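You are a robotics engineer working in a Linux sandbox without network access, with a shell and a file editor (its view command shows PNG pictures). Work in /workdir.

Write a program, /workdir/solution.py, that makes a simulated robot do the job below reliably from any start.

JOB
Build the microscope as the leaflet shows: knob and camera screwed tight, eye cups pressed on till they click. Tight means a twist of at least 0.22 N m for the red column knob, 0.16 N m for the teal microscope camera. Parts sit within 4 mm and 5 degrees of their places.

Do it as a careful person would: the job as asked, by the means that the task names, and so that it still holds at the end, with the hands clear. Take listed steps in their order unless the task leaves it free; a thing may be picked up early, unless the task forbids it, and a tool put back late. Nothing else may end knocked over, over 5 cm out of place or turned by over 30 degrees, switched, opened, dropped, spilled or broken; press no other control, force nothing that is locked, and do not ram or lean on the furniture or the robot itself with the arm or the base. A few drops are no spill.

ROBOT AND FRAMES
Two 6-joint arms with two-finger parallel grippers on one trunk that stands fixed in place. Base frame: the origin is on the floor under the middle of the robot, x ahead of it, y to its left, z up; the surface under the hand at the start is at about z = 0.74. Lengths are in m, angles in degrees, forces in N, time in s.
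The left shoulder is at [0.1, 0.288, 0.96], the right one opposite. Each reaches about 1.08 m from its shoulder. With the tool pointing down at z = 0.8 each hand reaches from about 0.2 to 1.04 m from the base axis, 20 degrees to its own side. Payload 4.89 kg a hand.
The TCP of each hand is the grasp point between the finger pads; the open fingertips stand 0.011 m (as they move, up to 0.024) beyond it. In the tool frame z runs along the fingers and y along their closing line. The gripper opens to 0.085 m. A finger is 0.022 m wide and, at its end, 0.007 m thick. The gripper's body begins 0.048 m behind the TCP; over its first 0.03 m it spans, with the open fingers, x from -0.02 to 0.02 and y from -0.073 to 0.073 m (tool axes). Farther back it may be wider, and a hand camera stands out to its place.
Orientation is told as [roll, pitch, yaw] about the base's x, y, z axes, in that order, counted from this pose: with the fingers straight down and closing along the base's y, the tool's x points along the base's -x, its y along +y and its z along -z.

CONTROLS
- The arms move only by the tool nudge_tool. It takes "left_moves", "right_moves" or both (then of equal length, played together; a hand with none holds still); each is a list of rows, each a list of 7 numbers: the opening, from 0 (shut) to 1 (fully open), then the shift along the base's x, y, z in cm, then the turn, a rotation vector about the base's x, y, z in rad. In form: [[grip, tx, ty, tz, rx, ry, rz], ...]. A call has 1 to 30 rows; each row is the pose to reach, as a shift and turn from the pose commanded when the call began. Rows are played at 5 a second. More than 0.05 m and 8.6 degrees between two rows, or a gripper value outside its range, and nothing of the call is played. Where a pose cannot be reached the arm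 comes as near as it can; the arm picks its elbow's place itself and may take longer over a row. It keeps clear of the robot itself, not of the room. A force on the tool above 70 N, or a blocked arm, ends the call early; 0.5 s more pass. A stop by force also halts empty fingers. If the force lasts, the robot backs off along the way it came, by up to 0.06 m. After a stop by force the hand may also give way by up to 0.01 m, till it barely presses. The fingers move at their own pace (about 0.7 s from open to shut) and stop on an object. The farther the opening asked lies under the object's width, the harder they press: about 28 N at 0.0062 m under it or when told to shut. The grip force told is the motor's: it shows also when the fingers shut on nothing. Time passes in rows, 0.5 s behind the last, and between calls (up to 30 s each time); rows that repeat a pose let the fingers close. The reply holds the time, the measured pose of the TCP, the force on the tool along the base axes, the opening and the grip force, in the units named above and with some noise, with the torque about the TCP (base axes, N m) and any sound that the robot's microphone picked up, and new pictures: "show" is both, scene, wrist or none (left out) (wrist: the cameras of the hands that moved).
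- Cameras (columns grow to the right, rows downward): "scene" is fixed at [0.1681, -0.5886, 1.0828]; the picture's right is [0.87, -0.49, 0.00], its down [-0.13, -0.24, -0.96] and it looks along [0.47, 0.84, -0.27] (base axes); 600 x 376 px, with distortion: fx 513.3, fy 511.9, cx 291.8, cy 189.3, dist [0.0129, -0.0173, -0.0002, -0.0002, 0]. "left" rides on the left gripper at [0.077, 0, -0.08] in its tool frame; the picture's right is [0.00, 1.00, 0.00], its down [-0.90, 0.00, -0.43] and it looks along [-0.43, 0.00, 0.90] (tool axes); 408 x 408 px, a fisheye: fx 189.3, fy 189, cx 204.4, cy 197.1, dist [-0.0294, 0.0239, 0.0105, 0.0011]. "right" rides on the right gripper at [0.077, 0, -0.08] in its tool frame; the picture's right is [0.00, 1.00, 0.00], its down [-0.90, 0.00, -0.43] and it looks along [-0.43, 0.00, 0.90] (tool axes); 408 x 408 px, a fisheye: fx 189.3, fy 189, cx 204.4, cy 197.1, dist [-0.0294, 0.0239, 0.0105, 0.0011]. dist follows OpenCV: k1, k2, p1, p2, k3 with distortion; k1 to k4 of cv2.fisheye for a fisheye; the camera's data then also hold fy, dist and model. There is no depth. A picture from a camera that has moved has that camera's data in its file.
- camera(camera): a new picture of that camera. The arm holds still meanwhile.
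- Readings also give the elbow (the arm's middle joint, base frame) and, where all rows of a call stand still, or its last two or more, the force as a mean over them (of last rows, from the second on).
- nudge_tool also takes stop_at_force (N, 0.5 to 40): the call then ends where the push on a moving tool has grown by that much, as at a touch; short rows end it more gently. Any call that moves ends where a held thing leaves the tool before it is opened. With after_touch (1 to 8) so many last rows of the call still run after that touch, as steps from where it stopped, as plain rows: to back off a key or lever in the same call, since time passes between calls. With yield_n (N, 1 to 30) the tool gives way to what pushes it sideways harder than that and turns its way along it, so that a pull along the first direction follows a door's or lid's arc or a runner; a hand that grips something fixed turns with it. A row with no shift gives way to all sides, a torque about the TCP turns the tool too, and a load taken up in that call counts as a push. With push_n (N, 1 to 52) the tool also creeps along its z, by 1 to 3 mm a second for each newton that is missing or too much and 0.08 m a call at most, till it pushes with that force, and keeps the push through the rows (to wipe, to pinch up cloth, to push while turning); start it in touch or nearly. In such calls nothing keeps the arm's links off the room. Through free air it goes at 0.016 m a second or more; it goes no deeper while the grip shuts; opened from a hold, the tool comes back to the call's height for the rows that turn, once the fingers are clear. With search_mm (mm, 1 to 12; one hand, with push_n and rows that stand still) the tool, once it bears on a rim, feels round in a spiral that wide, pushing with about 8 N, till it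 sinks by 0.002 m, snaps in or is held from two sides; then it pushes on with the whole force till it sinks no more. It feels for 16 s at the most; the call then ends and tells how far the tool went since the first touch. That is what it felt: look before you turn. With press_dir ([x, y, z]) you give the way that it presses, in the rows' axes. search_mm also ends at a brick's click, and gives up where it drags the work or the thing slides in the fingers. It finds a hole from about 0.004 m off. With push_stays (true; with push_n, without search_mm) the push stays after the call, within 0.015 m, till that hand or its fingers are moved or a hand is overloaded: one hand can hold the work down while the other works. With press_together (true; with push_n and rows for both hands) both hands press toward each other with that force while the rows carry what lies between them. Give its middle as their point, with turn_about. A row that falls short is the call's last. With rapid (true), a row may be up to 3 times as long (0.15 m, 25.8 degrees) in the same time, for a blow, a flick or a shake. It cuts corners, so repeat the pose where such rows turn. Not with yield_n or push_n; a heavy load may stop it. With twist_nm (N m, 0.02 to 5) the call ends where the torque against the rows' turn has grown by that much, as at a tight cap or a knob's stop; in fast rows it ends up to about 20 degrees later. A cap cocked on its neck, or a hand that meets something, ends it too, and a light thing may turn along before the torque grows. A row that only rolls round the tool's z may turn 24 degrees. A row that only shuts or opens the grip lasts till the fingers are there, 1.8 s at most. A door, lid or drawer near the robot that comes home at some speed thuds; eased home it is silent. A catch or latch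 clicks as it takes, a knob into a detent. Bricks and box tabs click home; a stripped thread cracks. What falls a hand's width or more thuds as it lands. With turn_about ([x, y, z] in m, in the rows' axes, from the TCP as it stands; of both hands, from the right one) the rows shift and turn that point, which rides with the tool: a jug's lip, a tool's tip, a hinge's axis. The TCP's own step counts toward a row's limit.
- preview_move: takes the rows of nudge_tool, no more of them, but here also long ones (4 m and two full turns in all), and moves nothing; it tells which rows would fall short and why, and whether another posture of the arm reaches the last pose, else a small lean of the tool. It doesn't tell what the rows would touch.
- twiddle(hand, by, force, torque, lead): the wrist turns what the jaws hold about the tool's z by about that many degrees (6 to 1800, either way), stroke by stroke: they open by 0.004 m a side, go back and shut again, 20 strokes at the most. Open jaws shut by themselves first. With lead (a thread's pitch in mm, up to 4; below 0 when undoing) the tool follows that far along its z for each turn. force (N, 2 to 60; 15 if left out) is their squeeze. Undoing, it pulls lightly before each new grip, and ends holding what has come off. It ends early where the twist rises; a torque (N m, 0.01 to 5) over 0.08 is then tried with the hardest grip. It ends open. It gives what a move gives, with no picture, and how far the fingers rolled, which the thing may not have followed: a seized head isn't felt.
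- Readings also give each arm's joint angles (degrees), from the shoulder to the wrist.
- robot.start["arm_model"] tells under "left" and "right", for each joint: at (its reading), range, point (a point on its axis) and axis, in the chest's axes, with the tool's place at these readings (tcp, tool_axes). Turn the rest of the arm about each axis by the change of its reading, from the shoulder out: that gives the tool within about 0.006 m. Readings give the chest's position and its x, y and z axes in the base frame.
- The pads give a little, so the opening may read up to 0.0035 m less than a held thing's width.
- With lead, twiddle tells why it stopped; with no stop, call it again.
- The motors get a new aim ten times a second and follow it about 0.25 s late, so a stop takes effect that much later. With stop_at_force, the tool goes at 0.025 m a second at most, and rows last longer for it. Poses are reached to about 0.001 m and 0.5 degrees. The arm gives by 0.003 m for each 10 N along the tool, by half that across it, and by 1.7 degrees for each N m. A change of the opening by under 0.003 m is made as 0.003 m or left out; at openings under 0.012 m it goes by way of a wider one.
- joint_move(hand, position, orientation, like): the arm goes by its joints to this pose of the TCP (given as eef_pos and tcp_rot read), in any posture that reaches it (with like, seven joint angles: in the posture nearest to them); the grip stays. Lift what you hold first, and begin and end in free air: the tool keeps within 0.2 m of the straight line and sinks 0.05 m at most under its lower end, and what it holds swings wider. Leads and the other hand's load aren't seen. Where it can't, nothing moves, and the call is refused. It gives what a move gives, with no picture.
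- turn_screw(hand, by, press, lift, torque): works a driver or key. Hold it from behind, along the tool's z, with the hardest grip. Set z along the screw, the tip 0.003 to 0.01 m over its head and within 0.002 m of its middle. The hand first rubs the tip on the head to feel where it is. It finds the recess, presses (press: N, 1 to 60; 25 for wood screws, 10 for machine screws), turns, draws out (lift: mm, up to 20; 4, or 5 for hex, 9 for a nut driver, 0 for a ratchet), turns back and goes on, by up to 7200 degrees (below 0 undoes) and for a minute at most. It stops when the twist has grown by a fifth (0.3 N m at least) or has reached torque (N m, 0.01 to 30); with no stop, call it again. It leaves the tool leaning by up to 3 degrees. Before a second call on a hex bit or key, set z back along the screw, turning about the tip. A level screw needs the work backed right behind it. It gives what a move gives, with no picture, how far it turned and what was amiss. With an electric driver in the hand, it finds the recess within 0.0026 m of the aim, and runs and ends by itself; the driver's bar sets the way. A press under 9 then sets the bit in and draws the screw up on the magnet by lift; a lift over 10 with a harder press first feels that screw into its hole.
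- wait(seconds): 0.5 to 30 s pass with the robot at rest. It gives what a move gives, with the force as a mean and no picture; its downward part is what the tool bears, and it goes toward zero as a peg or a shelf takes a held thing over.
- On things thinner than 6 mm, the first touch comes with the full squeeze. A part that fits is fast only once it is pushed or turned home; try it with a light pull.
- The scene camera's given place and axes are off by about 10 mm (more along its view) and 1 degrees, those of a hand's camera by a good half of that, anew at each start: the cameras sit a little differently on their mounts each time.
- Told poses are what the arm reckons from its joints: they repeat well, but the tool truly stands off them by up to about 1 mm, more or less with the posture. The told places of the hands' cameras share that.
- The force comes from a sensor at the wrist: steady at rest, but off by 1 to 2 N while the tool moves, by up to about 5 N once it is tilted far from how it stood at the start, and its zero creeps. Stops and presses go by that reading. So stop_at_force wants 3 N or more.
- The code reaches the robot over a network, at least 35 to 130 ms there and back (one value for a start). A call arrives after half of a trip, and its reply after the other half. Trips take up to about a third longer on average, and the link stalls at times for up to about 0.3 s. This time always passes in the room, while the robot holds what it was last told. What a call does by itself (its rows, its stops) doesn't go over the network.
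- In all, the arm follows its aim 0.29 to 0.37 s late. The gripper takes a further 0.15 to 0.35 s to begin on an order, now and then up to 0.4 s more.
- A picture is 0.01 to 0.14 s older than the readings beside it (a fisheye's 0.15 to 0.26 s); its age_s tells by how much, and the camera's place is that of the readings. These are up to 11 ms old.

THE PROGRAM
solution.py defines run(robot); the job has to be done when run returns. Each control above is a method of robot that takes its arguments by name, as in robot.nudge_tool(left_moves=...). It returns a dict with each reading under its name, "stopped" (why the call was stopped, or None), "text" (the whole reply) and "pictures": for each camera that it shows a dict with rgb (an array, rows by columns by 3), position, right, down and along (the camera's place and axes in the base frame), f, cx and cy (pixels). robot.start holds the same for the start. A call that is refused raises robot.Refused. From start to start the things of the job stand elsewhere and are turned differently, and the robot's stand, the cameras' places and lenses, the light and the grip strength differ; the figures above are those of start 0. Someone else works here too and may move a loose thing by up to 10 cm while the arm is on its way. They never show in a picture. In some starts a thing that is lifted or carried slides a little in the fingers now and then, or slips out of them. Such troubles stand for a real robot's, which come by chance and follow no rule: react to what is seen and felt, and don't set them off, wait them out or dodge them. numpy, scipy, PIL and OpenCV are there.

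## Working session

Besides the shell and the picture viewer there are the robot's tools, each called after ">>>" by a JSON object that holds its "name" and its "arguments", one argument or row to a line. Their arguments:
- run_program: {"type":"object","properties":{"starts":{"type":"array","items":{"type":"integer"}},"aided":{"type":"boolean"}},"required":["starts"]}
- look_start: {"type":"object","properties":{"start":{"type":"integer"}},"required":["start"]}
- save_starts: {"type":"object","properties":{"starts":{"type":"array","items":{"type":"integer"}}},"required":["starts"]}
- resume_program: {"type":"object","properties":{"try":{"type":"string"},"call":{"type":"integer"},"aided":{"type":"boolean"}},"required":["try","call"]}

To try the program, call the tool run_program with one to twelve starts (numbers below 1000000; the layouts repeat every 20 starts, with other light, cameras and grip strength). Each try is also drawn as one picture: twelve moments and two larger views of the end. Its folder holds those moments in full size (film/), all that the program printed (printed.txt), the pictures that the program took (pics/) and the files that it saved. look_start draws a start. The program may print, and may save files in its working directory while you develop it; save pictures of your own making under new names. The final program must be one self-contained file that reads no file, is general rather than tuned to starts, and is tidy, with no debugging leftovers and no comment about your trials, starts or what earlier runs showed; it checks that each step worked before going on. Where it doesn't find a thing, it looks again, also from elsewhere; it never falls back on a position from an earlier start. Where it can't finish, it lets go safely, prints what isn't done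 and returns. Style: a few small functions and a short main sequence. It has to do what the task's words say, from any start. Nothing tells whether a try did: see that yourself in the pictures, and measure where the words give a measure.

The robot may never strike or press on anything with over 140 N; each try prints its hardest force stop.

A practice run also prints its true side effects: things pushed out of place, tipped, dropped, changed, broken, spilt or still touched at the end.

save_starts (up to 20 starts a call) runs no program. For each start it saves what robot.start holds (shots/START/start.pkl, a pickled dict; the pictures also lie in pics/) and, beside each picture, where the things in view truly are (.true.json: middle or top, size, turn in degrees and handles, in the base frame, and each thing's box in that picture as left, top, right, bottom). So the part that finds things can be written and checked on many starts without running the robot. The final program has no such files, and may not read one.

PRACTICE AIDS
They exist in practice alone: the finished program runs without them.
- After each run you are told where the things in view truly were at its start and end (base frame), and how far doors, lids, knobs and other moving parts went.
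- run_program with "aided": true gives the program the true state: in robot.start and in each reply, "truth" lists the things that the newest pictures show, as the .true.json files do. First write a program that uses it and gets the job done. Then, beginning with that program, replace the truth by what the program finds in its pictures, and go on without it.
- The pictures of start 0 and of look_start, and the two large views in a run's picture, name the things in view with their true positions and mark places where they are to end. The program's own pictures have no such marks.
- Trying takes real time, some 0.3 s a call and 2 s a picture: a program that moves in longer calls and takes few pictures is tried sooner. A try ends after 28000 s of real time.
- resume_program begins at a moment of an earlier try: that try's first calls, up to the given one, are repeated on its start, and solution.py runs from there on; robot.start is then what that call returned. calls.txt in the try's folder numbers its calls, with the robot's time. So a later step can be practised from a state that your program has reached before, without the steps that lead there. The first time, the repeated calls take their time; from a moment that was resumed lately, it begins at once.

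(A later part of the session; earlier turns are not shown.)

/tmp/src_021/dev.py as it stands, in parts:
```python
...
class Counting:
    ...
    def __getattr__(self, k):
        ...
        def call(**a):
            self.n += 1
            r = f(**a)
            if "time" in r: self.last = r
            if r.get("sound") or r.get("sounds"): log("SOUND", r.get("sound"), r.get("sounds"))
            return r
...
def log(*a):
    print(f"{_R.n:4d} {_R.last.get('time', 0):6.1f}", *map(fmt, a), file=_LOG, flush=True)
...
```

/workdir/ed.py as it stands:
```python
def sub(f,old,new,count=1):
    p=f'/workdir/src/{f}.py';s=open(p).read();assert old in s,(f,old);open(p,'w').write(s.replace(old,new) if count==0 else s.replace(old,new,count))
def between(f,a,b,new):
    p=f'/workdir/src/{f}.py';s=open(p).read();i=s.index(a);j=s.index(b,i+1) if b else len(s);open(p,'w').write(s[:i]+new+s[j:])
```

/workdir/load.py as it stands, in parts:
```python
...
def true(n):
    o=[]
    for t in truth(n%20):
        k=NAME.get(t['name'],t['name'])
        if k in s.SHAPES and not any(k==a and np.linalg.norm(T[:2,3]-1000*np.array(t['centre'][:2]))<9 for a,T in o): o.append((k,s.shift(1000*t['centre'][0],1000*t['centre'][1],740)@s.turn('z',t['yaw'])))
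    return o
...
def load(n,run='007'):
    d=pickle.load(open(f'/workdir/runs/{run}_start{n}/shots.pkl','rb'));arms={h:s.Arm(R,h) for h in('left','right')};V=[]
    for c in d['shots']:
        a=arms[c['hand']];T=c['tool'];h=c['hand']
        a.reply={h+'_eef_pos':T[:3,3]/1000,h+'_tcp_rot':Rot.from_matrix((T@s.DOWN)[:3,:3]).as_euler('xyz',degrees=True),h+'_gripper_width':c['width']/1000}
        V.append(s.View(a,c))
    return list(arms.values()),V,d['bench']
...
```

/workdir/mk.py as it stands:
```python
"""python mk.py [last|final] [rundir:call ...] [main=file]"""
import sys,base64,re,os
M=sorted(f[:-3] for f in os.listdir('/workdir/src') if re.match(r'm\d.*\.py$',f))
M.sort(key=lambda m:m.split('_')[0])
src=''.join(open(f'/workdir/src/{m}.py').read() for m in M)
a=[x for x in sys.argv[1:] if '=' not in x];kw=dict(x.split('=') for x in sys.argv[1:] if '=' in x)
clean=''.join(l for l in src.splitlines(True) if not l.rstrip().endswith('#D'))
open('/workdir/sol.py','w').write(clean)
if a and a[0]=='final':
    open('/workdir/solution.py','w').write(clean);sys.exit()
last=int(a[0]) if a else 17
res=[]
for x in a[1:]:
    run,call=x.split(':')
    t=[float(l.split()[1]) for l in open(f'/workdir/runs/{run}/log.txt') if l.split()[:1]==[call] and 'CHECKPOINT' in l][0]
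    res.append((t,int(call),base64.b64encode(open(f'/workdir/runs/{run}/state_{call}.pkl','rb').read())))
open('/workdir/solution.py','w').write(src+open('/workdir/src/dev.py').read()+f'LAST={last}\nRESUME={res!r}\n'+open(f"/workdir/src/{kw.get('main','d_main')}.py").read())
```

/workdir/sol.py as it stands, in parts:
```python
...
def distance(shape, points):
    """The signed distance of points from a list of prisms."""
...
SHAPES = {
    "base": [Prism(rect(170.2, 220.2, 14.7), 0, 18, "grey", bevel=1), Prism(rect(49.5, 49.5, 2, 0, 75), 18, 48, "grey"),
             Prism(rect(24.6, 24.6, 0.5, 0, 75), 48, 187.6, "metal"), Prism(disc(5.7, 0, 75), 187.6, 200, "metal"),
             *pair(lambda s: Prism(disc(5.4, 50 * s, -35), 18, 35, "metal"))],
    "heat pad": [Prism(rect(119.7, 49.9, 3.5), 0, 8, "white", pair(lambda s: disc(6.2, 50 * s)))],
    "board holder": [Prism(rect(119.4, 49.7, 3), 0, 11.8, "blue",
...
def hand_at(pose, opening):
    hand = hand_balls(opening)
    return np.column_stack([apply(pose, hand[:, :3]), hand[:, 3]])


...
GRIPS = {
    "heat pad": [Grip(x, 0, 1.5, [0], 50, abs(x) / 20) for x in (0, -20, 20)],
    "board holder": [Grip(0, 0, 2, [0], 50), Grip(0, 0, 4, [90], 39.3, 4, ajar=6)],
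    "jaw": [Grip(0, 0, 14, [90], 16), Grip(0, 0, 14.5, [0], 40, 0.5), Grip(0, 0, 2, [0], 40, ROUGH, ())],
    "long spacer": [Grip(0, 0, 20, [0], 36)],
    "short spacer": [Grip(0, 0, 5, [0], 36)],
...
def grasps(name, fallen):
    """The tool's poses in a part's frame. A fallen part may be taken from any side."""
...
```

```bash
cd /workdir; for s in 303 312 318; do echo == $s; grep -E "DROPPED|again|on seat|TROUBLE|plan |MISSING" runs/022_start$s/log.txt | cut -c1-200 | tail -12; done; for s in 301 309 313; do echo == $s; grep -E "DROPPED|again|TROUBLE (the|some)|FERRY|NO SNAP" runs/022_start$s/log.txt | cut -c1-190; done
```

```text
== 303
  35   97.5 plan 0.37 left heat pad [0.00 0.00 22.59 0.00 0.00 0.00] 50  0.00 0.00
  47  132.9 search [0.45 -0.11 -0.00 -0.00 0.00 -0.08] [-0.10 -0.10 0.80 -0.04 0.00 -0.01] the left tool went since the first touch: [-0.0002, 0.0001, -0.015] | stopped in row 3 (left hand): it sank a
  51  137.9 on seat 1 0.94 [0.25 -0.14 0.62 0.09 0.37 -0.03]
  51  137.9 plan 0.57 left board holder [0.00 0.00 23.09 0.00 0.00 0.00] 50  0.00 0.00
  59  155.2 DROPPED board holder 11 11 rel base [0.38 -34.63 51.41] slant 0.41
  59  155.2 TROUBLE dropped
  68  176.8 on seat 4 0.08 [0.59 0.14 5.86 -0.28 -1.83 0.17]
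  77  198.8 again board holder 0.61 [0.05 0.05 0.05 0.04 0.02 0.00 0.06 0.05] [572.36 329.15 795.50] 72.86 [-40.99 38.83 55.50 -72.55 -6.69 0.65]
  86  243.7 again board holder 0.61 [0.05 0.05 0.05 0.05 0.03 0.02 0.06 0.07] [565.82 281.03 821.99] 76.98 [-47.53 -9.29 81.99 4.27 77.09 13.75]
  95  294.3 again board holder 0.61 [0.06 0.05 0.05 0.04 0.02 0.01 0.06 0.05] [578.76 286.94 758.00] 0.00 [-34.59 -3.38 18.00 0.00 0.00 -85.28]
 121  385.2 again board holder 0.61 [0.06 0.06 0.05 0.05 0.05 0.03 0.06 0.08] [542.74 -189.94 769.08] 67.07 [-70.61 -480.25 29.08 -45.13 -56.19 68.98]
== 312
  67  196.0 on seat 1 0.94 [0.41 0.02 1.54 -0.35 -0.12 0.15]
  67  196.0 plan 0.13 right board holder [0.00 0.00 23.09 0.00 0.00 0.00] 50  0.00 0.00
  81  226.3 on seat 1 0.67 [0.10 -0.10 -0.05 -0.17 -0.67 -0.13]
  81  226.3 plan 0.67 right jaw [0.00 0.00 37.14 0.00 0.00 0.00] 40  0.00 0.24
  95  255.6 on seat 1 0.72 [-0.73 -0.02 3.16 0.04 -0.78 -0.17]
  95  255.6 plan 2.52 right jaw [-0.00 -3.20 39.98 7.85 -7.85 89.75] 16  0.00 0.24
 103  272.0 DROPPED jaw 7 16 rel base [187.75 66.61 117.92] slant 4.37
 103  272.0 TROUBLE dropped
 112  293.0 again jaw 0.51 [0.08 0.05 0.04 0.04 0.03 0.03 0.03 0.02 0.09 0.06] [820.24 -168.04 766.15] 88.17 [-60.81 40.88 26.15 -55.53 93.79 -105.96]
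 121  328.1 again jaw 0.51 [0.09 0.06 0.05 0.05 0.05 0.04 0.04 0.03 0.06 0.10] [811.07 41.55 763.62] 165.68 [-69.98 250.47 23.62 -59.94 -154.45 -0.14]
 130  366.0 again jaw 0.51 [0.10 0.07 0.06 0.05 0.04 0.04 0.03 0.02 0.07 0.04] [929.83 129.54 764.87] 178.83 [48.78 338.46 24.87 -67.78 165.74 1.10]
 155  442.4 again jaw 0.51 [0.18 0.16 0.12 0.06 0.05 0.04 0.04 0.03 0.16 0.17] [341.62 -647.73 747.62] 91.84 [-539.42 -438.81 7.62 -105.28 40.26 102.51]
== 318
 133  396.2 plan 0.21 left jaw [0.00 0.00 38.45 0.00 0.00 90.00] 16  0.00 0.45
 147  433.4 on seat 1 0.62 [0.30 -0.17 5.69 0.28 0.48 0.10]
 156  453.0 on seat 5 0.77 [0.39 -0.31 0.42 0.21 -0.30 0.01]
 156  453.0 plan 24.03 left jaw [19.61 0.00 31.82 0.00 60.00 0.00] 40 FERRY 90.70 0.00
 170  493.1 plan 0.03 left jaw [0.00 0.00 38.45 0.00 0.00 90.00] 16  0.00 0.45
 178  511.2 DROPPED jaw 9 11 rel base [-27.47 -35.07 121.71] slant 0.50
 178  511.2 TROUBLE dropped
 187  530.7 on seat 4 0.07 [0.18 -0.17 4.98 0.10 0.13 -0.16]
 196  552.5 again jaw 0.57 [0.05 0.03 0.03 0.02 0.02 0.02 0.01 0.01 0.05 0.02] [343.61 558.74 769.87] 112.69 [-106.49 130.87 29.87 12.55 -146.53 97.78]
 205  586.0 again jaw 0.57 [0.07 0.04 0.04 0.04 0.03 0.03 0.02 0.01 0.10 0.03] [339.80 600.35 760.86] 71.55 [-110.31 172.48 20.86 -71.56 0.71 3.70]
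 214  628.2 again jaw 0.57 [0.07 0.05 0.04 0.04 0.04 0.04 0.04 0.03 0.10 0.10] [339.09 673.19 762.80] 77.72 [-111.02 245.32 22.80 -77.64 3.93 3.56]
 241  708.0 again jaw 0.57 [0.14 0.12 0.11 0.06 0.05 0.04 0.04 0.03 0.14 0.15] [484.81 -125.35 738.38] 22.77 [34.71 -553.23 -1.62 -21.10 -8.58 5.63]
== 301
  57  157.9 DROPPED board holder 13 21 rel base [-98.78 -51.06 136.90] slant 0.30
  66  178.7 again board holder 0.66 [0.19 0.10 0.10 0.09 0.07 0.06 0.36 0.10] [597.84 392.39 759.61] 23.40 [3.98 -4.25 19.61 -3.69 29.91 136.05]
  75  215.0 again board holder 0.66 [0.16 0.12 0.11 0.08 0.07 0.06 0.30 0.34] [597.80 392.42 759.97] 23.40 [3.94 -4.22 19.97 -23.72 -3.09 -41.14]
  84  263.0 again board holder 0.66 [0.19 0.11 0.10 0.09 0.07 0.06 0.30 0.33] [597.79 392.40 759.98] 23.52 [3.93 -4.23 19.98 -23.85 -3.03 -41.03]
  93  311.8 again board holder 0.66 [0.17 0.11 0.11 0.09 0.07 0.06 0.34 0.33] [598.01 392.39 759.52] 22.84 [4.14 -4.25 19.52 -3.50 29.24 136.44]
 102  363.4 again board holder 0.66 [0.20 0.14 0.10 0.10 0.07 0.07 0.37 0.11] [597.87 392.35 759.76] 22.74 [4.01 -4.29 19.76 -4.22 28.97 136.07]
 147  489.1 DROPPED jaw 8 15 rel base [-198.48 -60.35 119.86] slant 0.76
 156  508.7 again jaw 0.54 [0.64 0.37 0.32 0.18] [576.59 495.23 740.00] 0.00 [0.43 -0.43 0.00 0.00 0.00 131.24]
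 187  579.4 DROPPED long spacer 13 18 rel base [1.31 -2.96 238.58] slant 7.30
 196  599.4 again long spacer 0.60 [0.52 0.19 0.11 0.09 0.07 0.06] [677.08 400.80 775.66] 89.69 [26.74 98.89 35.66 57.08 75.88 -57.29]
 205  624.7 again long spacer 0.60 [0.49 0.21 0.21 0.10 0.08 0.06] [687.74 362.53 776.06] 90.11 [37.40 60.62 36.06 -80.84 61.21 80.77]
 205  624.7 plan 20.29 left long spacer [13.96 0.00 34.06 0.00 60.00 0.00] 36 FERRY 90.11 0.00
 247  735.2 search [-0.42 0.05 56.82 0.40 0.09 0.21] [0.70 -0.20 1.30 -0.01 0.12 0.00] the left tool went since the first touch: [0.0, 0.0003, -0.007] | stopped in row 3 (left hand): it sank
 250  747.7 search [-0.73 -0.09 46.32 0.90 0.18 0.04] [-0.10 0.00 -1.20 -0.04 0.13 0.03] the left tool went since the first touch: [-0.0004, 0.0004, -0.0087] | stopped in row 3 (left hand): 
 282  819.2 search [-0.35 -0.25 -0.09 -0.20 -1.03 -0.48] [-1.00 0.80 1.10 -0.10 -0.13 0.02] the left tool went since the first touch: [-0.0012, 0.0005, -0.0196] | stopped in row 3 (left hand
 303  862.1 DROPPED knob 10 13 rel base [69.53 33.28 213.40] slant 0.51
 312  881.4 again knob 0.75 [0.55 0.19 0.06 0.00] [693.93 237.02 758.00] 0.00 [0.77 0.29 18.00 0.00 0.00 -85.13]
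 312  881.4 plan 118.82 left knob [16.53 0.00 -7.53 0.00 135.00 0.00] 33.60 FERRY 180.00 90.00
 326  931.0 plan 8.80 left knob [-13.31 0.00 26.45 0.00 -50.00 0.00] 33.60 FERRY 90.00 0.00
 342  972.2 TROUBLE something is not as it was
 342  972.2 plan 114.69 left knob [16.53 0.00 -7.53 0.00 135.00 0.00] 33.60 FERRY 180.00 90.00
 355 1012.0 plan 7.03 left knob [11.17 0.00 27.98 0.00 40.00 0.00] 33.60 FERRY 90.00 0.00
 466 1264.8 DROPPED head 5 13 rel base [257.54 23.37 203.86] slant 0.10
 475 1285.8 again head 0.44 [0.51 0.16 0.15 0.11 0.11 0.11 0.10 0.10 0.09] [717.92 70.37 779.79] 90.33 [18.52 22.08 39.79 -87.01 28.50 -28.14]
 475 1285.8 plan 113.81 right head [-0.00 10.82 6.54 90.73 -90.73 52.38] 56 FERRY 90.33 90.00
 483 1338.1 TROUBLE the hand did not get hold of the head
 493 1365.4 again head 0.44 [0.53 0.15 0.13 0.13 0.13 0.12 0.09 0.08 0.06] [717.83 70.37 779.23] 90.31 [-0.02 0.01 -0.56 -0.07 -0.12 -0.23]
 493 1365.4 plan 113.81 right head [-0.00 10.82 6.54 90.73 -90.73 52.38] 56 FERRY 90.31 90.00
 500 1412.2 TROUBLE the hand did not get hold of the head
 510 1439.0 again head 0.44 [0.54 0.15 0.14 0.14 0.13 0.11 0.08 0.07 0.07] [717.58 70.41 779.34] 90.00 [-1.15 -1.87 0.11 0.27 -0.17 -0.26]
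 510 1439.0 plan 114.33 right head [-0.00 10.82 6.54 90.73 90.73 -52.38] 56 FERRY 90.00 90.00
 517 1485.7 TROUBLE the hand did not get hold of the head
 527 1512.5 again head 0.44 [0.53 0.15 0.13 0.12 0.12 0.10 0.09 0.07 0.07] [717.30 70.65 779.50] 90.19 [-0.73 0.53 0.16 -0.22 0.03 -0.27]
 527 1512.5 plan 114.33 right head [-0.00 10.82 6.54 90.73 90.73 -52.38] 56 FERRY 90.19 90.00
 534 1558.7 TROUBLE the hand did not get hold of the head
 544 1585.5 again head 0.44 [0.53 0.14 0.14 0.13 0.12 0.12 0.09 0.07 0.07] [718.26 70.16 779.42] 90.10 [0.14 0.07 -0.08 -0.01 -0.16 -0.20]
 544 1585.5 plan 115.81 right head [-0.00 10.82 6.54 90.73 -90.73 52.38] 56 FERRY 90.10 90.00
 551 1632.3 TROUBLE the hand did not get hold of the head
 561 1659.1 again head 0.44 [0.52 0.15 0.13 0.13 0.12 0.12 0.09 0.08 0.07] [717.76 70.42 779.24] 90.28 [-0.68 -0.39 -0.18 -0.01 0.30 0.13]
 561 1659.1 plan 116.26 right head [-0.00 12.87 3.87 100.84 100.84 -41.77] 56 FERRY 90.28 90.00
 599 1785.2 DROPPED eyepiece 12 19 rel base [213.40 -10.90 247.69] slant 15.32
 608 1804.8 again eyepiece 0.47 [0.46 0.28 0.07] [661.69 86.89 740.00] 0.00 [1.81 -2.26 0.00 0.00 0.00 0.00]
 630 1856.5 DROPPED eyepiece 11 21 rel base [226.11 70.23 244.61] slant 10.50
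 639 1876.2 again eyepiece 0.41 [0.47 0.28 0.16] [760.13 82.41 754.59] 89.75 [19.10 0.02 14.59 -8.42 89.70 -15.16]
 639 1876.2 plan 110.99 left eyepiece [-16.71 0.00 29.00 -0.00 -90.00 -0.00] 30 FERRY 89.75 89.37
 661 1953.3 again eyepiece 0.41 [0.47 0.25 0.15] [759.36 96.50 754.46] 89.98 [-2.72 8.31 -0.14 14.60 3.51 -2.90]
 684 2017.5 DROPPED eye cup 6 12 rel base [99.08 -204.06 271.90] slant 0.10
 693 2036.9 again eye cup 0.47 [0.50 0.17] [459.22 186.90 740.00] 0.00 [0.18 0.57 0.00 0.00 0.00 0.00]
 720 2092.8 DROPPED eye cup 9 23 rel base [380.36 -83.05 340.73] slant 2.50
 729 2112.6 again eye cup 0.47 [0.50 0.17] [597.73 -85.38 740.00] 0.00 [-4.58 -2.17 0.00 0.00 0.00 0.00]
 758 2174.2 DROPPED adapter 6 14 rel base [128.56 -124.80 281.80] slant 0.10
 767 2193.8 again adapter 0.56 [0.57 0.37 0.18] [539.83 163.58 740.00] 0.00 [0.06 -0.20 0.00 0.00 0.00 0.00]
== 309
  57  150.2 DROPPED board holder 9 19 rel base [-118.29 -47.11 135.70] slant 0.41
  66  169.9 again board holder 0.68 [0.26 0.12 0.11 0.08 0.07 0.07 0.47 0.15] [530.24 356.37 751.75] 11.43 [1.52 -4.64 11.75 -5.02 14.64 149.31]
 167  398.1 DROPPED focus arm 4 13 rel base [-167.89 101.85 180.80] slant 0.00
 176  417.2 again focus arm 0.59 [0.63 0.27 0.12 0.11 0.10] [684.53 415.35 740.00] 0.00 [7.13 3.51 0.00 -0.00 -0.00 -98.58]
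 199  470.4 DROPPED short spacer 6 10 rel base [115.42 87.41 202.40] slant 0.20
 208  489.3 again short spacer 0.51 [0.56 0.24 0.19] [661.65 127.48 740.00] 0.00 [-0.26 0.39 0.00 0.00 0.00 -6.86]
 231  542.6 DROPPED knob 6 15 rel base [245.77 -94.17 156.10] slant 0.22
 240  561.4 again knob 0.76 [0.78 0.22] [479.09 -2.00 740.00] 0.00 [-0.10 -0.36 0.00 0.00 0.00 0.00]
 318  738.0 DROPPED zoom body 6 13 rel base [60.48 132.26 230.50] slant 0.00
 327  758.7 again zoom body 0.53 [0.49 0.25 0.20 0.16 0.14 0.12 0.11 0.10] [721.07 206.26 757.00] 68.02 [14.25 24.01 17.00 -21.17 66.55 42.02]
 327  758.7 plan 16.29 left zoom body [-11.18 0.00 62.46 0.00 -60.00 0.00] 56 FERRY 68.02 0.00
 391  908.9 DROPPED eyepiece 9 24 rel base [342.00 14.80 321.10] slant 4.72
 400  928.1 again eyepiece 0.40 [0.47 0.29 0.16] [596.44 -104.20 754.74] 90.32 [6.88 -5.82 14.74 11.35 91.47 -34.45]
 400  928.1 plan 20.74 right eyepiece [-20.53 0.00 40.85 0.00 -60.00 0.00] 30 FERRY 90.32 0.00
 437 1042.3 DROPPED eye cup 13 17 rel base [86.33 -52.61 334.82] slant 22.16
 447 1067.4 again eye cup 0.40 [0.43 0.15] [527.79 117.15 740.00] 0.00 [5.93 -40.50 0.00 0.00 0.00 0.00]
 489 1158.3 NO SNAP
 499 1186.0 DROPPED adapter 13 14 rel base [-0.20 -17.14 254.10] slant 0.41
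== 313
  41  110.6 DROPPED heat pad 4 17 rel base [-178.00 -73.92 137.10] slant 0.28
  50  129.3 again heat pad 0.82 [0.84 0.15] [533.66 84.52 740.00] 0.00 [0.25 0.41 0.00 0.00 0.00 165.71]
  72  179.9 DROPPED board holder 10 27 rel base [174.37 91.61 120.44] slant 7.05
  81  199.1 again board holder 0.53 [0.27 0.11 0.06 0.03 0.03 0.02 0.45 0.15] [358.75 423.14 751.39] 10.09 [11.38 -2.82 11.39 -1.58 -10.04 24.56]
 103  262.6 DROPPED jaw 13 19 rel base [112.05 -30.76 123.30] slant 0.22
 112  282.9 again jaw 0.43 [0.32 0.17 0.13 0.13] [409.17 346.03 747.96] 89.20 [-63.96 -24.36 7.96 -63.30 71.94 64.04]
 126  331.4 plan 2.77 left focus arm [-0.00 24.34 39.23 7.85 -7.85 89.75] 72.60 FERRY 0.00 0.00
 139  367.1 plan 19.37 left jaw [19.61 0.00 31.82 0.00 60.00 0.00] 40 FERRY 89.20 0.00
 192  487.5 plan 4.65 left ring light [0.00 18.00 25.35 -0.00 -0.00 -90.00] 28.20 FERRY 0.00 0.00
 229  566.3 DROPPED focus arm 9 17 rel base [214.10 26.21 247.92] slant 1.91
 238  585.6 again focus arm 0.43 [0.55 0.22 0.11 0.10 0.09] [409.14 469.15 740.00] 0.00 [-0.88 0.00 0.00 0.00 0.00 91.29]
 284  691.6 DROPPED knob 10 19 rel base [-232.75 53.53 209.60] slant 0.40
 293  710.2 again knob 0.75 [0.67 0.21] [408.30 22.12 740.00] 0.00 [-0.26 0.52 0.00 0.00 0.00 0.01]
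 370  883.1 DROPPED zoom body 8 12 rel base [-98.58 13.28 159.70] slant 0.41
 379  903.5 again zoom body 0.51 [0.14 0.12 0.11 0.11 0.10 0.10 0.09 0.09 0.06 0.06 0.05 0.05 0.04 0.04 0.04 0.02 0.19 0.12] [452.25 -69.80 806.66] 126.93 [10.43 -227.54 66.66 -87.56 98.31 3
 388  954.0 again zoom body 0.51 [0.51 0.20 0.19 0.13 0.12 0.10 0.08 0.08] [454.26 -88.27 757.31] 68.55 [12.44 -246.01 17.31 -51.30 52.47 66.93]
 388  954.0 plan 113.67 left zoom body [19.92 0.00 56.00 0.00 90.00 0.00] 56 FERRY 68.55 68.64
 415 1047.7 search [-0.12 0.20 0.83 -0.23 -0.44 1.37] [2.30 0.60 -4.60 -0.15 0.04 -0.10] the right tool went since the first touch: [0.0, -0.0004, 0.0001] | stopped in row 3 (right hand): it
 428 1081.1 DROPPED head 8 15 rel base [-184.57 -129.14 202.60] slant 0.20
 437 1099.9 again head 0.40 [0.36 0.10 0.09 0.09 0.08 0.08 0.08 0.07 0.07] [503.04 84.05 740.00] 0.00 [-86.21 1.18 0.00 0.00 0.00 40.16]
 459 1154.6 DROPPED eyepiece 7 18 rel base [-157.30 114.15 323.00] slant 0.22
 468 1173.7 again eyepiece 0.40 [0.39 0.27 0.06] [344.89 93.78 740.00] 0.00 [0.15 0.18 0.00 0.00 0.00 0.01]
 522 1293.2 DROPPED eye cup 13 21 rel base [-135.10 54.50 334.24] slant 13.52
 531 1312.1 again eye cup 0.40 [0.45 0.14] [410.30 115.19 740.00] 0.00 [6.50 -2.38 0.00 0.00 0.00 0.00]
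 575 1402.4 DROPPED adapter 10 20 rel base [-283.05 -41.60 252.70] slant 0.20
 584 1421.3 again adapter 0.40 [0.51 0.29 0.15] [507.92 -22.83 740.00] 0.00 [0.98 0.08 0.00 0.00 0.00 0.01]
 606 1468.5 DROPPED camera 8 20 rel base [-319.97 70.57 324.30] slant 0.36
 615 1487.9 again camera 0.58 [0.45 0.17 0.13 0.09] [397.86 -67.36 740.00] 0.00 [1.66 -0.85 0.00 0.00 0.00 10.75]
```

```bash
cd /workdir; show(){ awk -v a=$2 -v b=$3 '$1>=a && $1<=b' runs/022_start$1/log.txt | cut -c1-${4:-170}; echo; }; show 309 447 515; show 301 475 484;show 301 561 580; python - <<'E'
import json
d=json.load(open('/workdir/shots/9/pics/000_scene.true.json'))
T=d['things'] if isinstance(d,dict) else d
print([k for k in d] if isinstance(d,dict) else '', [t for t in T if 'cup' in t['name']][0])
E
```

```text
 447 1067.4 again eye cup 0.40 [0.43 0.15] [527.79 117.15 740.00] 0.00 [5.93 -40.50 0.00 0.00 0.00 0.00]
 447 1067.4 plan 2.00 left eye cup [5.94 0.00 29.71 0.00 20.00 0.00] 33.80  0.00 30.95
 449 1075.2 rival 74.29 71.50 [-0.04 -0.08 0.00 0.00 0.00 14.99]
 449 1075.2 before grasp 0.63 [-0.09 0.51 0.00 0.00 0.00 -0.00]
 452 1081.5 gripped None 31.90 [1.40] [2.60 0.10 -0.90 0.05 0.45 0.06] [-0.40 -0.64 -0.29 -0.34 0.19 -0.06]
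 455 1087.1 hold 0.43 67.75 [-0.82 0.48] loose 0.42 64.61 [0.45 -0.01 -1.38 0.00 0.16 -0.01] 31.90 
 455 1087.1 stack 0.60 [0.03 -0.64 0.08 -0.07 -0.02 -0.12]
 455 1087.1 host 0.64 [0.00 -0.49 0.08 -0.07 -0.02 -0.12]
 458 1093.2 lower -1 at [0.54 0.16 -1.00 0.15 0.17 0.26] [-1.10 -1.10 2.30 0.01 0.13 0.01] 
 463 1102.7 press 20 [1.64 -0.27 -2.45] [-0.10 2.40 3.70 0.01 0.06 0.05]
 465 1104.3 on seat 1 0.84 [0.15 -1.16 -1.70 0.89 0.87 -0.00]
 465 1104.3 released 0.81 [0.20 -1.19 -0.03 0.06 0.05 -0.00]
 465 1104.3 CHECKPOINT ==== eye cup
 465 1104.3 plan 2.04 right eye cup [0.00 0.00 27.36 0.00 0.00 0.00] 33.80  0.00 30.93
 468 1116.4 rival 79.81 80.64 [-0.00 0.01 0.00 0.00 0.00 -45.00]
 468 1116.4 before grasp 0.62 [-0.61 0.40 0.00 0.00 0.00 0.00]
 471 1122.9 gripped None 31.60 [2.30] [-1.20 0.30 1.00 -0.01 -0.11 0.00] [-0.52 0.25 -0.34 -0.14 -0.28 -0.39]
 474 1128.5 hold 0.34 48.38 [-0.05 -0.54] loose 0.37 54.36 [0.34 0.95 -0.06 0.00 -1.10 0.01] 31.60 
 474 1128.5 stack 0.55 [-0.41 0.42 0.24 -0.18 -0.00 -0.31]
 474 1128.5 host 0.42 [-0.52 0.71 0.24 -0.18 -0.00 -0.31]
 477 1134.3 lower -1 at [0.23 -0.24 -0.80 0.23 0.23 0.17] [0.10 -0.80 -0.50 0.01 -0.03 0.07] 
 482 1144.6 press 20 [1.42 -0.14 -3.52] [-1.30 0.00 1.60 -0.05 -0.04 0.01]
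 484 1148.8 press 28 [1.35 0.36 -4.30] [-9.80 0.00 12.90 -0.07 -0.06 0.02]
 486 1152.9 press 35 [0.77 -0.02 -4.43] [-13.50 0.90 17.80 0.00 -0.10 0.01]
 487 1155.6 STOPPED stopped in row 2 (right hand): the held thing left the tool; the commanded pose is now the measured one 25.20
 489 1158.3 NO SNAP
 490 1158.3 on seat 1 0.63 [0.44 0.36 -1.04 -0.10 0.83 0.00]
 490 1158.3 released 0.60 [0.26 0.35 -0.02 -0.02 0.04 -0.00]
 490 1158.3 CHECKPOINT ==== adapter
 490 1158.3 plan 0.00 left adapter [0.00 0.00 46.68 0.00 0.00 0.00] 30.30  0.00 0.72
 493 1172.3 rival 109.31 108.87 [-0.01 0.04 0.00 0.00 0.00 30.01]
 493 1172.3 before grasp 0.72 [0.48 -0.03 0.00 0.00 0.00 0.01]
 496 1179.7 gripped None 29.30 [26.10] [1.00 -0.30 0.00 0.02 0.18 -0.01] [-0.58 -0.06 -0.02 0.29 0.30 -0.40]
 499 1186.0 DROPPED adapter 13 14 rel base [-0.20 -17.14 254.10] slant 0.41
 499 1186.0 TROUBLE dropped
 499 1186.0 CHECKPOINT ==== adapter
 508 1204.7 on seat 4 0.71 [0.70 -0.12 0.43 -0.01 0.38 -0.00]
 508 1204.7 plan 0.00 left adapter [0.00 0.00 46.68 0.00 0.00 0.00] 30.30  0.33 0.72
 510 1210.0 before grasp 0.67 [-0.00 0.22 0.00 0.00 -0.00 0.06]
 513 1216.3 gripped None 30.00 [25.30] [0.60 0.70 -0.30 -0.08 0.10 0.01] [-0.13 -0.21 -0.33 -0.22 0.37 -0.04]
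 514 1218.0 lower -3 at [0.60 0.09 0.33 0.09 0.39 0.46] [-0.50 0.40 6.50 -0.02 0.17 0.01] 

 475 1285.8 again head 0.44 [0.51 0.16 0.15 0.11 0.11 0.11 0.10 0.10 0.09] [717.92 70.37 779.79] 90.33 [18.52 22.08 39.79 -87.01 28.50 -28.14]
 475 1285.8 plan 113.81 right head [-0.00 10.82 6.54 90.73 -90.73 52.38] 56 FERRY 90.33 90.00
 478 1326.9 before grasp 0.91 [-0.07 -0.01 0.00 -0.00 -0.00 0.05]
 481 1334.5 gripped None 60.80 [26.20] [-0.10 -0.10 1.40 -0.08 0.06 -0.01] [0.15 0.21 -0.36 -0.10 -0.09 -0.04]
 483 1338.1 TROUBLE the hand did not get hold of the head
 483 1338.1 CHECKPOINT ==== head

 561 1659.1 again head 0.44 [0.52 0.15 0.13 0.13 0.12 0.12 0.09 0.08 0.07] [717.76 70.42 779.24] 90.28 [-0.68 -0.39 -0.18 -0.01 0.30 0.13]
 561 1659.1 plan 116.26 right head [-0.00 12.87 3.87 100.84 100.84 -41.77] 56 FERRY 90.28 90.00
 563 1694.6 before grasp 0.89 [1.00 -0.18 0.00 -0.00 0.00 0.29]
 566 1701.8 gripped None 56.00 [27.60] [-1.50 0.70 2.60 -0.06 0.24 0.05] [0.42 0.60 0.46 0.17 -0.30 0.19]
 570 1711.6 hold 0.56 267.25 [-0.44 0.56] loose 0.72 344.11 [-0.41 0.53 -0.37 0.09 0.17 0.09] 56.00 
 572 1716.5 lowered [0.41 -0.53 -0.12 -0.21 -0.20 -0.17] [0.80 0.30 -1.80 -0.20 -0.02 0.08]
 575 1720.0 set down 0.88 False [0.24 -0.19 0.00 0.00 0.00 -0.33]
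 575 1720.0 CHECKPOINT ==== head
 575 1720.0 plan 12.19 left head [-0.00 11.92 57.23 31.30 -31.30 85.99] 30  90.00 0.79
 578 1734.0 before grasp 0.61 [-0.72 -0.37 0.00 0.00 0.00 0.02]

['time_s', 'things'] {'name': 'rubber eye cup', 'centre': [0.57, 0.093, 0.747], 'size': [0.034, 0.034, 0.015], 'yaw': -76.0, 'tilt': 0, 'foot_top_z': [0.74, 0.755], 'box': [330, 174, 341, 184]}
```

```bash
cd /workdir; export OMP_NUM_THREADS=1 OPENBLAS_NUM_THREADS=1; cat > t.py <<'E'
from sol import *
for name in GRIPS:
  for fallen in (False,True):
    G=grasps(name,fallen);bad=[]
    for g in G:
        h=hand_at(g.tool,g.width+4);d=(distance(SHAPES[name],h[:,:3])-h[:,3]).min()
        if d<1.5:bad.append((g.width,g.tilt,round(d,1)))
    if bad:print(name,fallen,len(G),len(bad),sorted(set(bad))[:30])
E
python t.py | sed 's/np.float64//g'; python - <<'E'
from ed import *
sub('dev','''            if r.get("sound") or r.get("sounds"): log("SOUND", r.get("sound"), r.get("sounds"))''','''            for l in r.get("text", "").splitlines():
                if l.startswith("heard"): log("SOUND", l)''')
E
python mk.py 15 022_start309:465
```

```text
heat pad True 155 2 [(50, -75, (-0.3)), (50, 75, (-0.3))]
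ring light False 101 6 [(28.2, -50, (-1.7)), (28.2, -40, (-0.0)), (28.2, -20, (0.6)), (28.2, 20, (0.6)), (28.2, 40, (-0.0)), (28.2, 50, (-1.7))]
ring light True 349 10 [(28.2, -120, (-0.1)), (28.2, -60, (1.4)), (28.2, -50, (-1.7)), (28.2, -40, (-0.0)), (28.2, -20, (0.6)), (28.2, 20, (0.6)), (28.2, 40, (-0.0)), (28.2, 50, (-1.7)), (28.2, 60, (1.4)), (28.2, 120, (-0.1))]
focus arm True 198 14 [(72.6, -135, (-0.1)), (72.6, -120, (0.1)), (72.6, -105, (-0.2)), (72.6, 105, (-0.2)), (72.6, 120, (0.1)), (72.6, 135, (-0.1)), (73.8, -60, (0.5)), (73.8, -45, (1.3)), (73.8, 45, (1.3)), (73.8, 60, (0.5))]
head False 130 12 [(30, -40, (0.6)), (30, -40, (1.4)), (30, -30, (1.5)), (30, 30, (1.5)), (30, 40, (0.6)), (30, 40, (1.4)), (56, -20, (1.1)), (56, 20, (1.1))]
head True 352 40 [(30, -40, (0.6)), (30, -40, (1.4)), (30, -30, (1.5)), (30, -15, (0.9)), (30, 15, (0.9)), (30, 30, (1.5)), (30, 40, (0.6)), (30, 40, (1.4)), (56, -120, (0.2)), (56, -20, (1.1)), (56, 20, (1.1)), (56, 120, (0.2)), (64, -90, (-1.2)), (64, -90, (-0.4)), (64, 0, (-0.4)), (64, 90, (-1.2)), (64, 90, (-0.4))]
```

>>> {"name": "resume_program", "arguments": {
  "try": "022_start309",
  "call": 465
}}

```text
start 309: the program ran to its end; ended at 1157 s after 25 calls; force stops 0; side effects: ms zoom was dropped, not set down; ms holder was dropped, not set down; ms arm was dropped, not set down; ms eyepiece0 was dropped, not set down; picture: runs/023_start309/film.png
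truly, at the start (base frame, m): microscope base middle [0.575, 0.242, 0.84], turned -90.0 degrees; white heat pad middle [0.499, 0.022, 0.744], turned -82.0 degrees; blue board holder middle [0.498, 0.448, 0.746], turned 2.0 degrees; beige jaw middle [0.4, 0.588, 0.752], turned -106.0 degrees; beige jaw middle [0.448, 0.514, 0.752], turned -91.0 degrees; long spacer middle [0.396, 0.1, 0.76], turned 127.0 degrees; ring light middle [0.705, 0.56, 0.754], turned -5.0 degrees; focus arm middle [0.677, 0.411, 0.765], turned -97.0 degrees; short spacer middle [0.655, 0.045, 0.751], turned 86.0 degrees; zoom body middle [0.739, 0.167, 0.782], turned 85.0 degrees; binocular head middle [0.724, -0.047, 0.77], turned -167.0 degrees; eyepiece middle [0.573, -0.174, 0.764], turned 178.0 degrees; eyepiece middle [0.458, -0.141, 0.764], turned -23.0 degrees; camera adapter middle [0.405, 0.028, 0.761], turned -72.0 degrees; red column knob middle [0.389, -0.066, 0.748], turned 33.0 degrees; rubber eye cup middle [0.57, 0.093, 0.747], turned -76.0 degrees
truly, at the end (base frame, m): microscope base middle [0.575, 0.242, 0.84], turned -90.0 degrees; white heat pad middle [0.54, 0.243, 0.762], turned -90.0 degrees; blue board holder middle [0.54, 0.243, 0.772], turned -90.0 degrees; beige jaw middle [0.54, 0.271, 0.778], turned -91.0 degrees; beige jaw middle [0.54, 0.215, 0.778], turned -91.0 degrees; ring light middle [0.587, 0.242, 0.841], turned -90.0 degrees; focus arm middle [0.59, 0.242, 0.88], turned -90.0 degrees; short spacer middle [0.65, 0.242, 0.917], turned 0.0 degrees; zoom body middle [0.54, 0.243, 0.882], turned -90.0 degrees; binocular head middle [0.533, 0.243, 0.944], turned -91.0 degrees; eyepiece middle [0.503, 0.274, 0.97], turned -113.0 degrees; eyepiece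 middle [0.502, 0.213, 0.97], turned 6.0 degrees; camera adapter middle [0.405, 0.028, 0.761], turned -72.0 degrees; red column knob middle [0.65, 0.242, 0.936], turned 28.0 degrees; rubber eye cup middle [0.489, 0.213, 0.992], turned -79.0 degrees; rubber eye cup middle [0.49, 0.275, 0.991], turned 63.0 degrees
An eye cup was pressed on, but not heard to click.
calls 490 cpu 6 MB 129
```

```bash
cd /workdir; ls runs | tail -5; grep -n "SOUND\|click\|snap" runs/023_start309/log.txt | tail -30; cat runs/023_start309/printed.txt | tail -20; wc -l src/*.py
```

```text
022_start309
022_start312
022_start313
022_start318
023_start309
An eye cup was pressed on, but not heard to click.
calls 490 cpu 6 MB 129
   21 src/d_cam.py
   22 src/d_common.py
   62 src/d_drop.py
   30 src/d_exp.py
   29 src/d_inject.py
   12 src/d_main.py
   20 src/d_room.py
   51 src/d_survey.py
   71 src/dev.py
  119 src/m1_geo.py
   52 src/m1b_parts.py
   73 src/m2_view.py
  182 src/m2b_fit.py
  204 src/m2c_find.py
  147 src/m3_arm.py
  226 src/m4_world.py
  211 src/m5_plan.py
  367 src/m6_task.py
   24 src/m7_main.py
 1923 total
```

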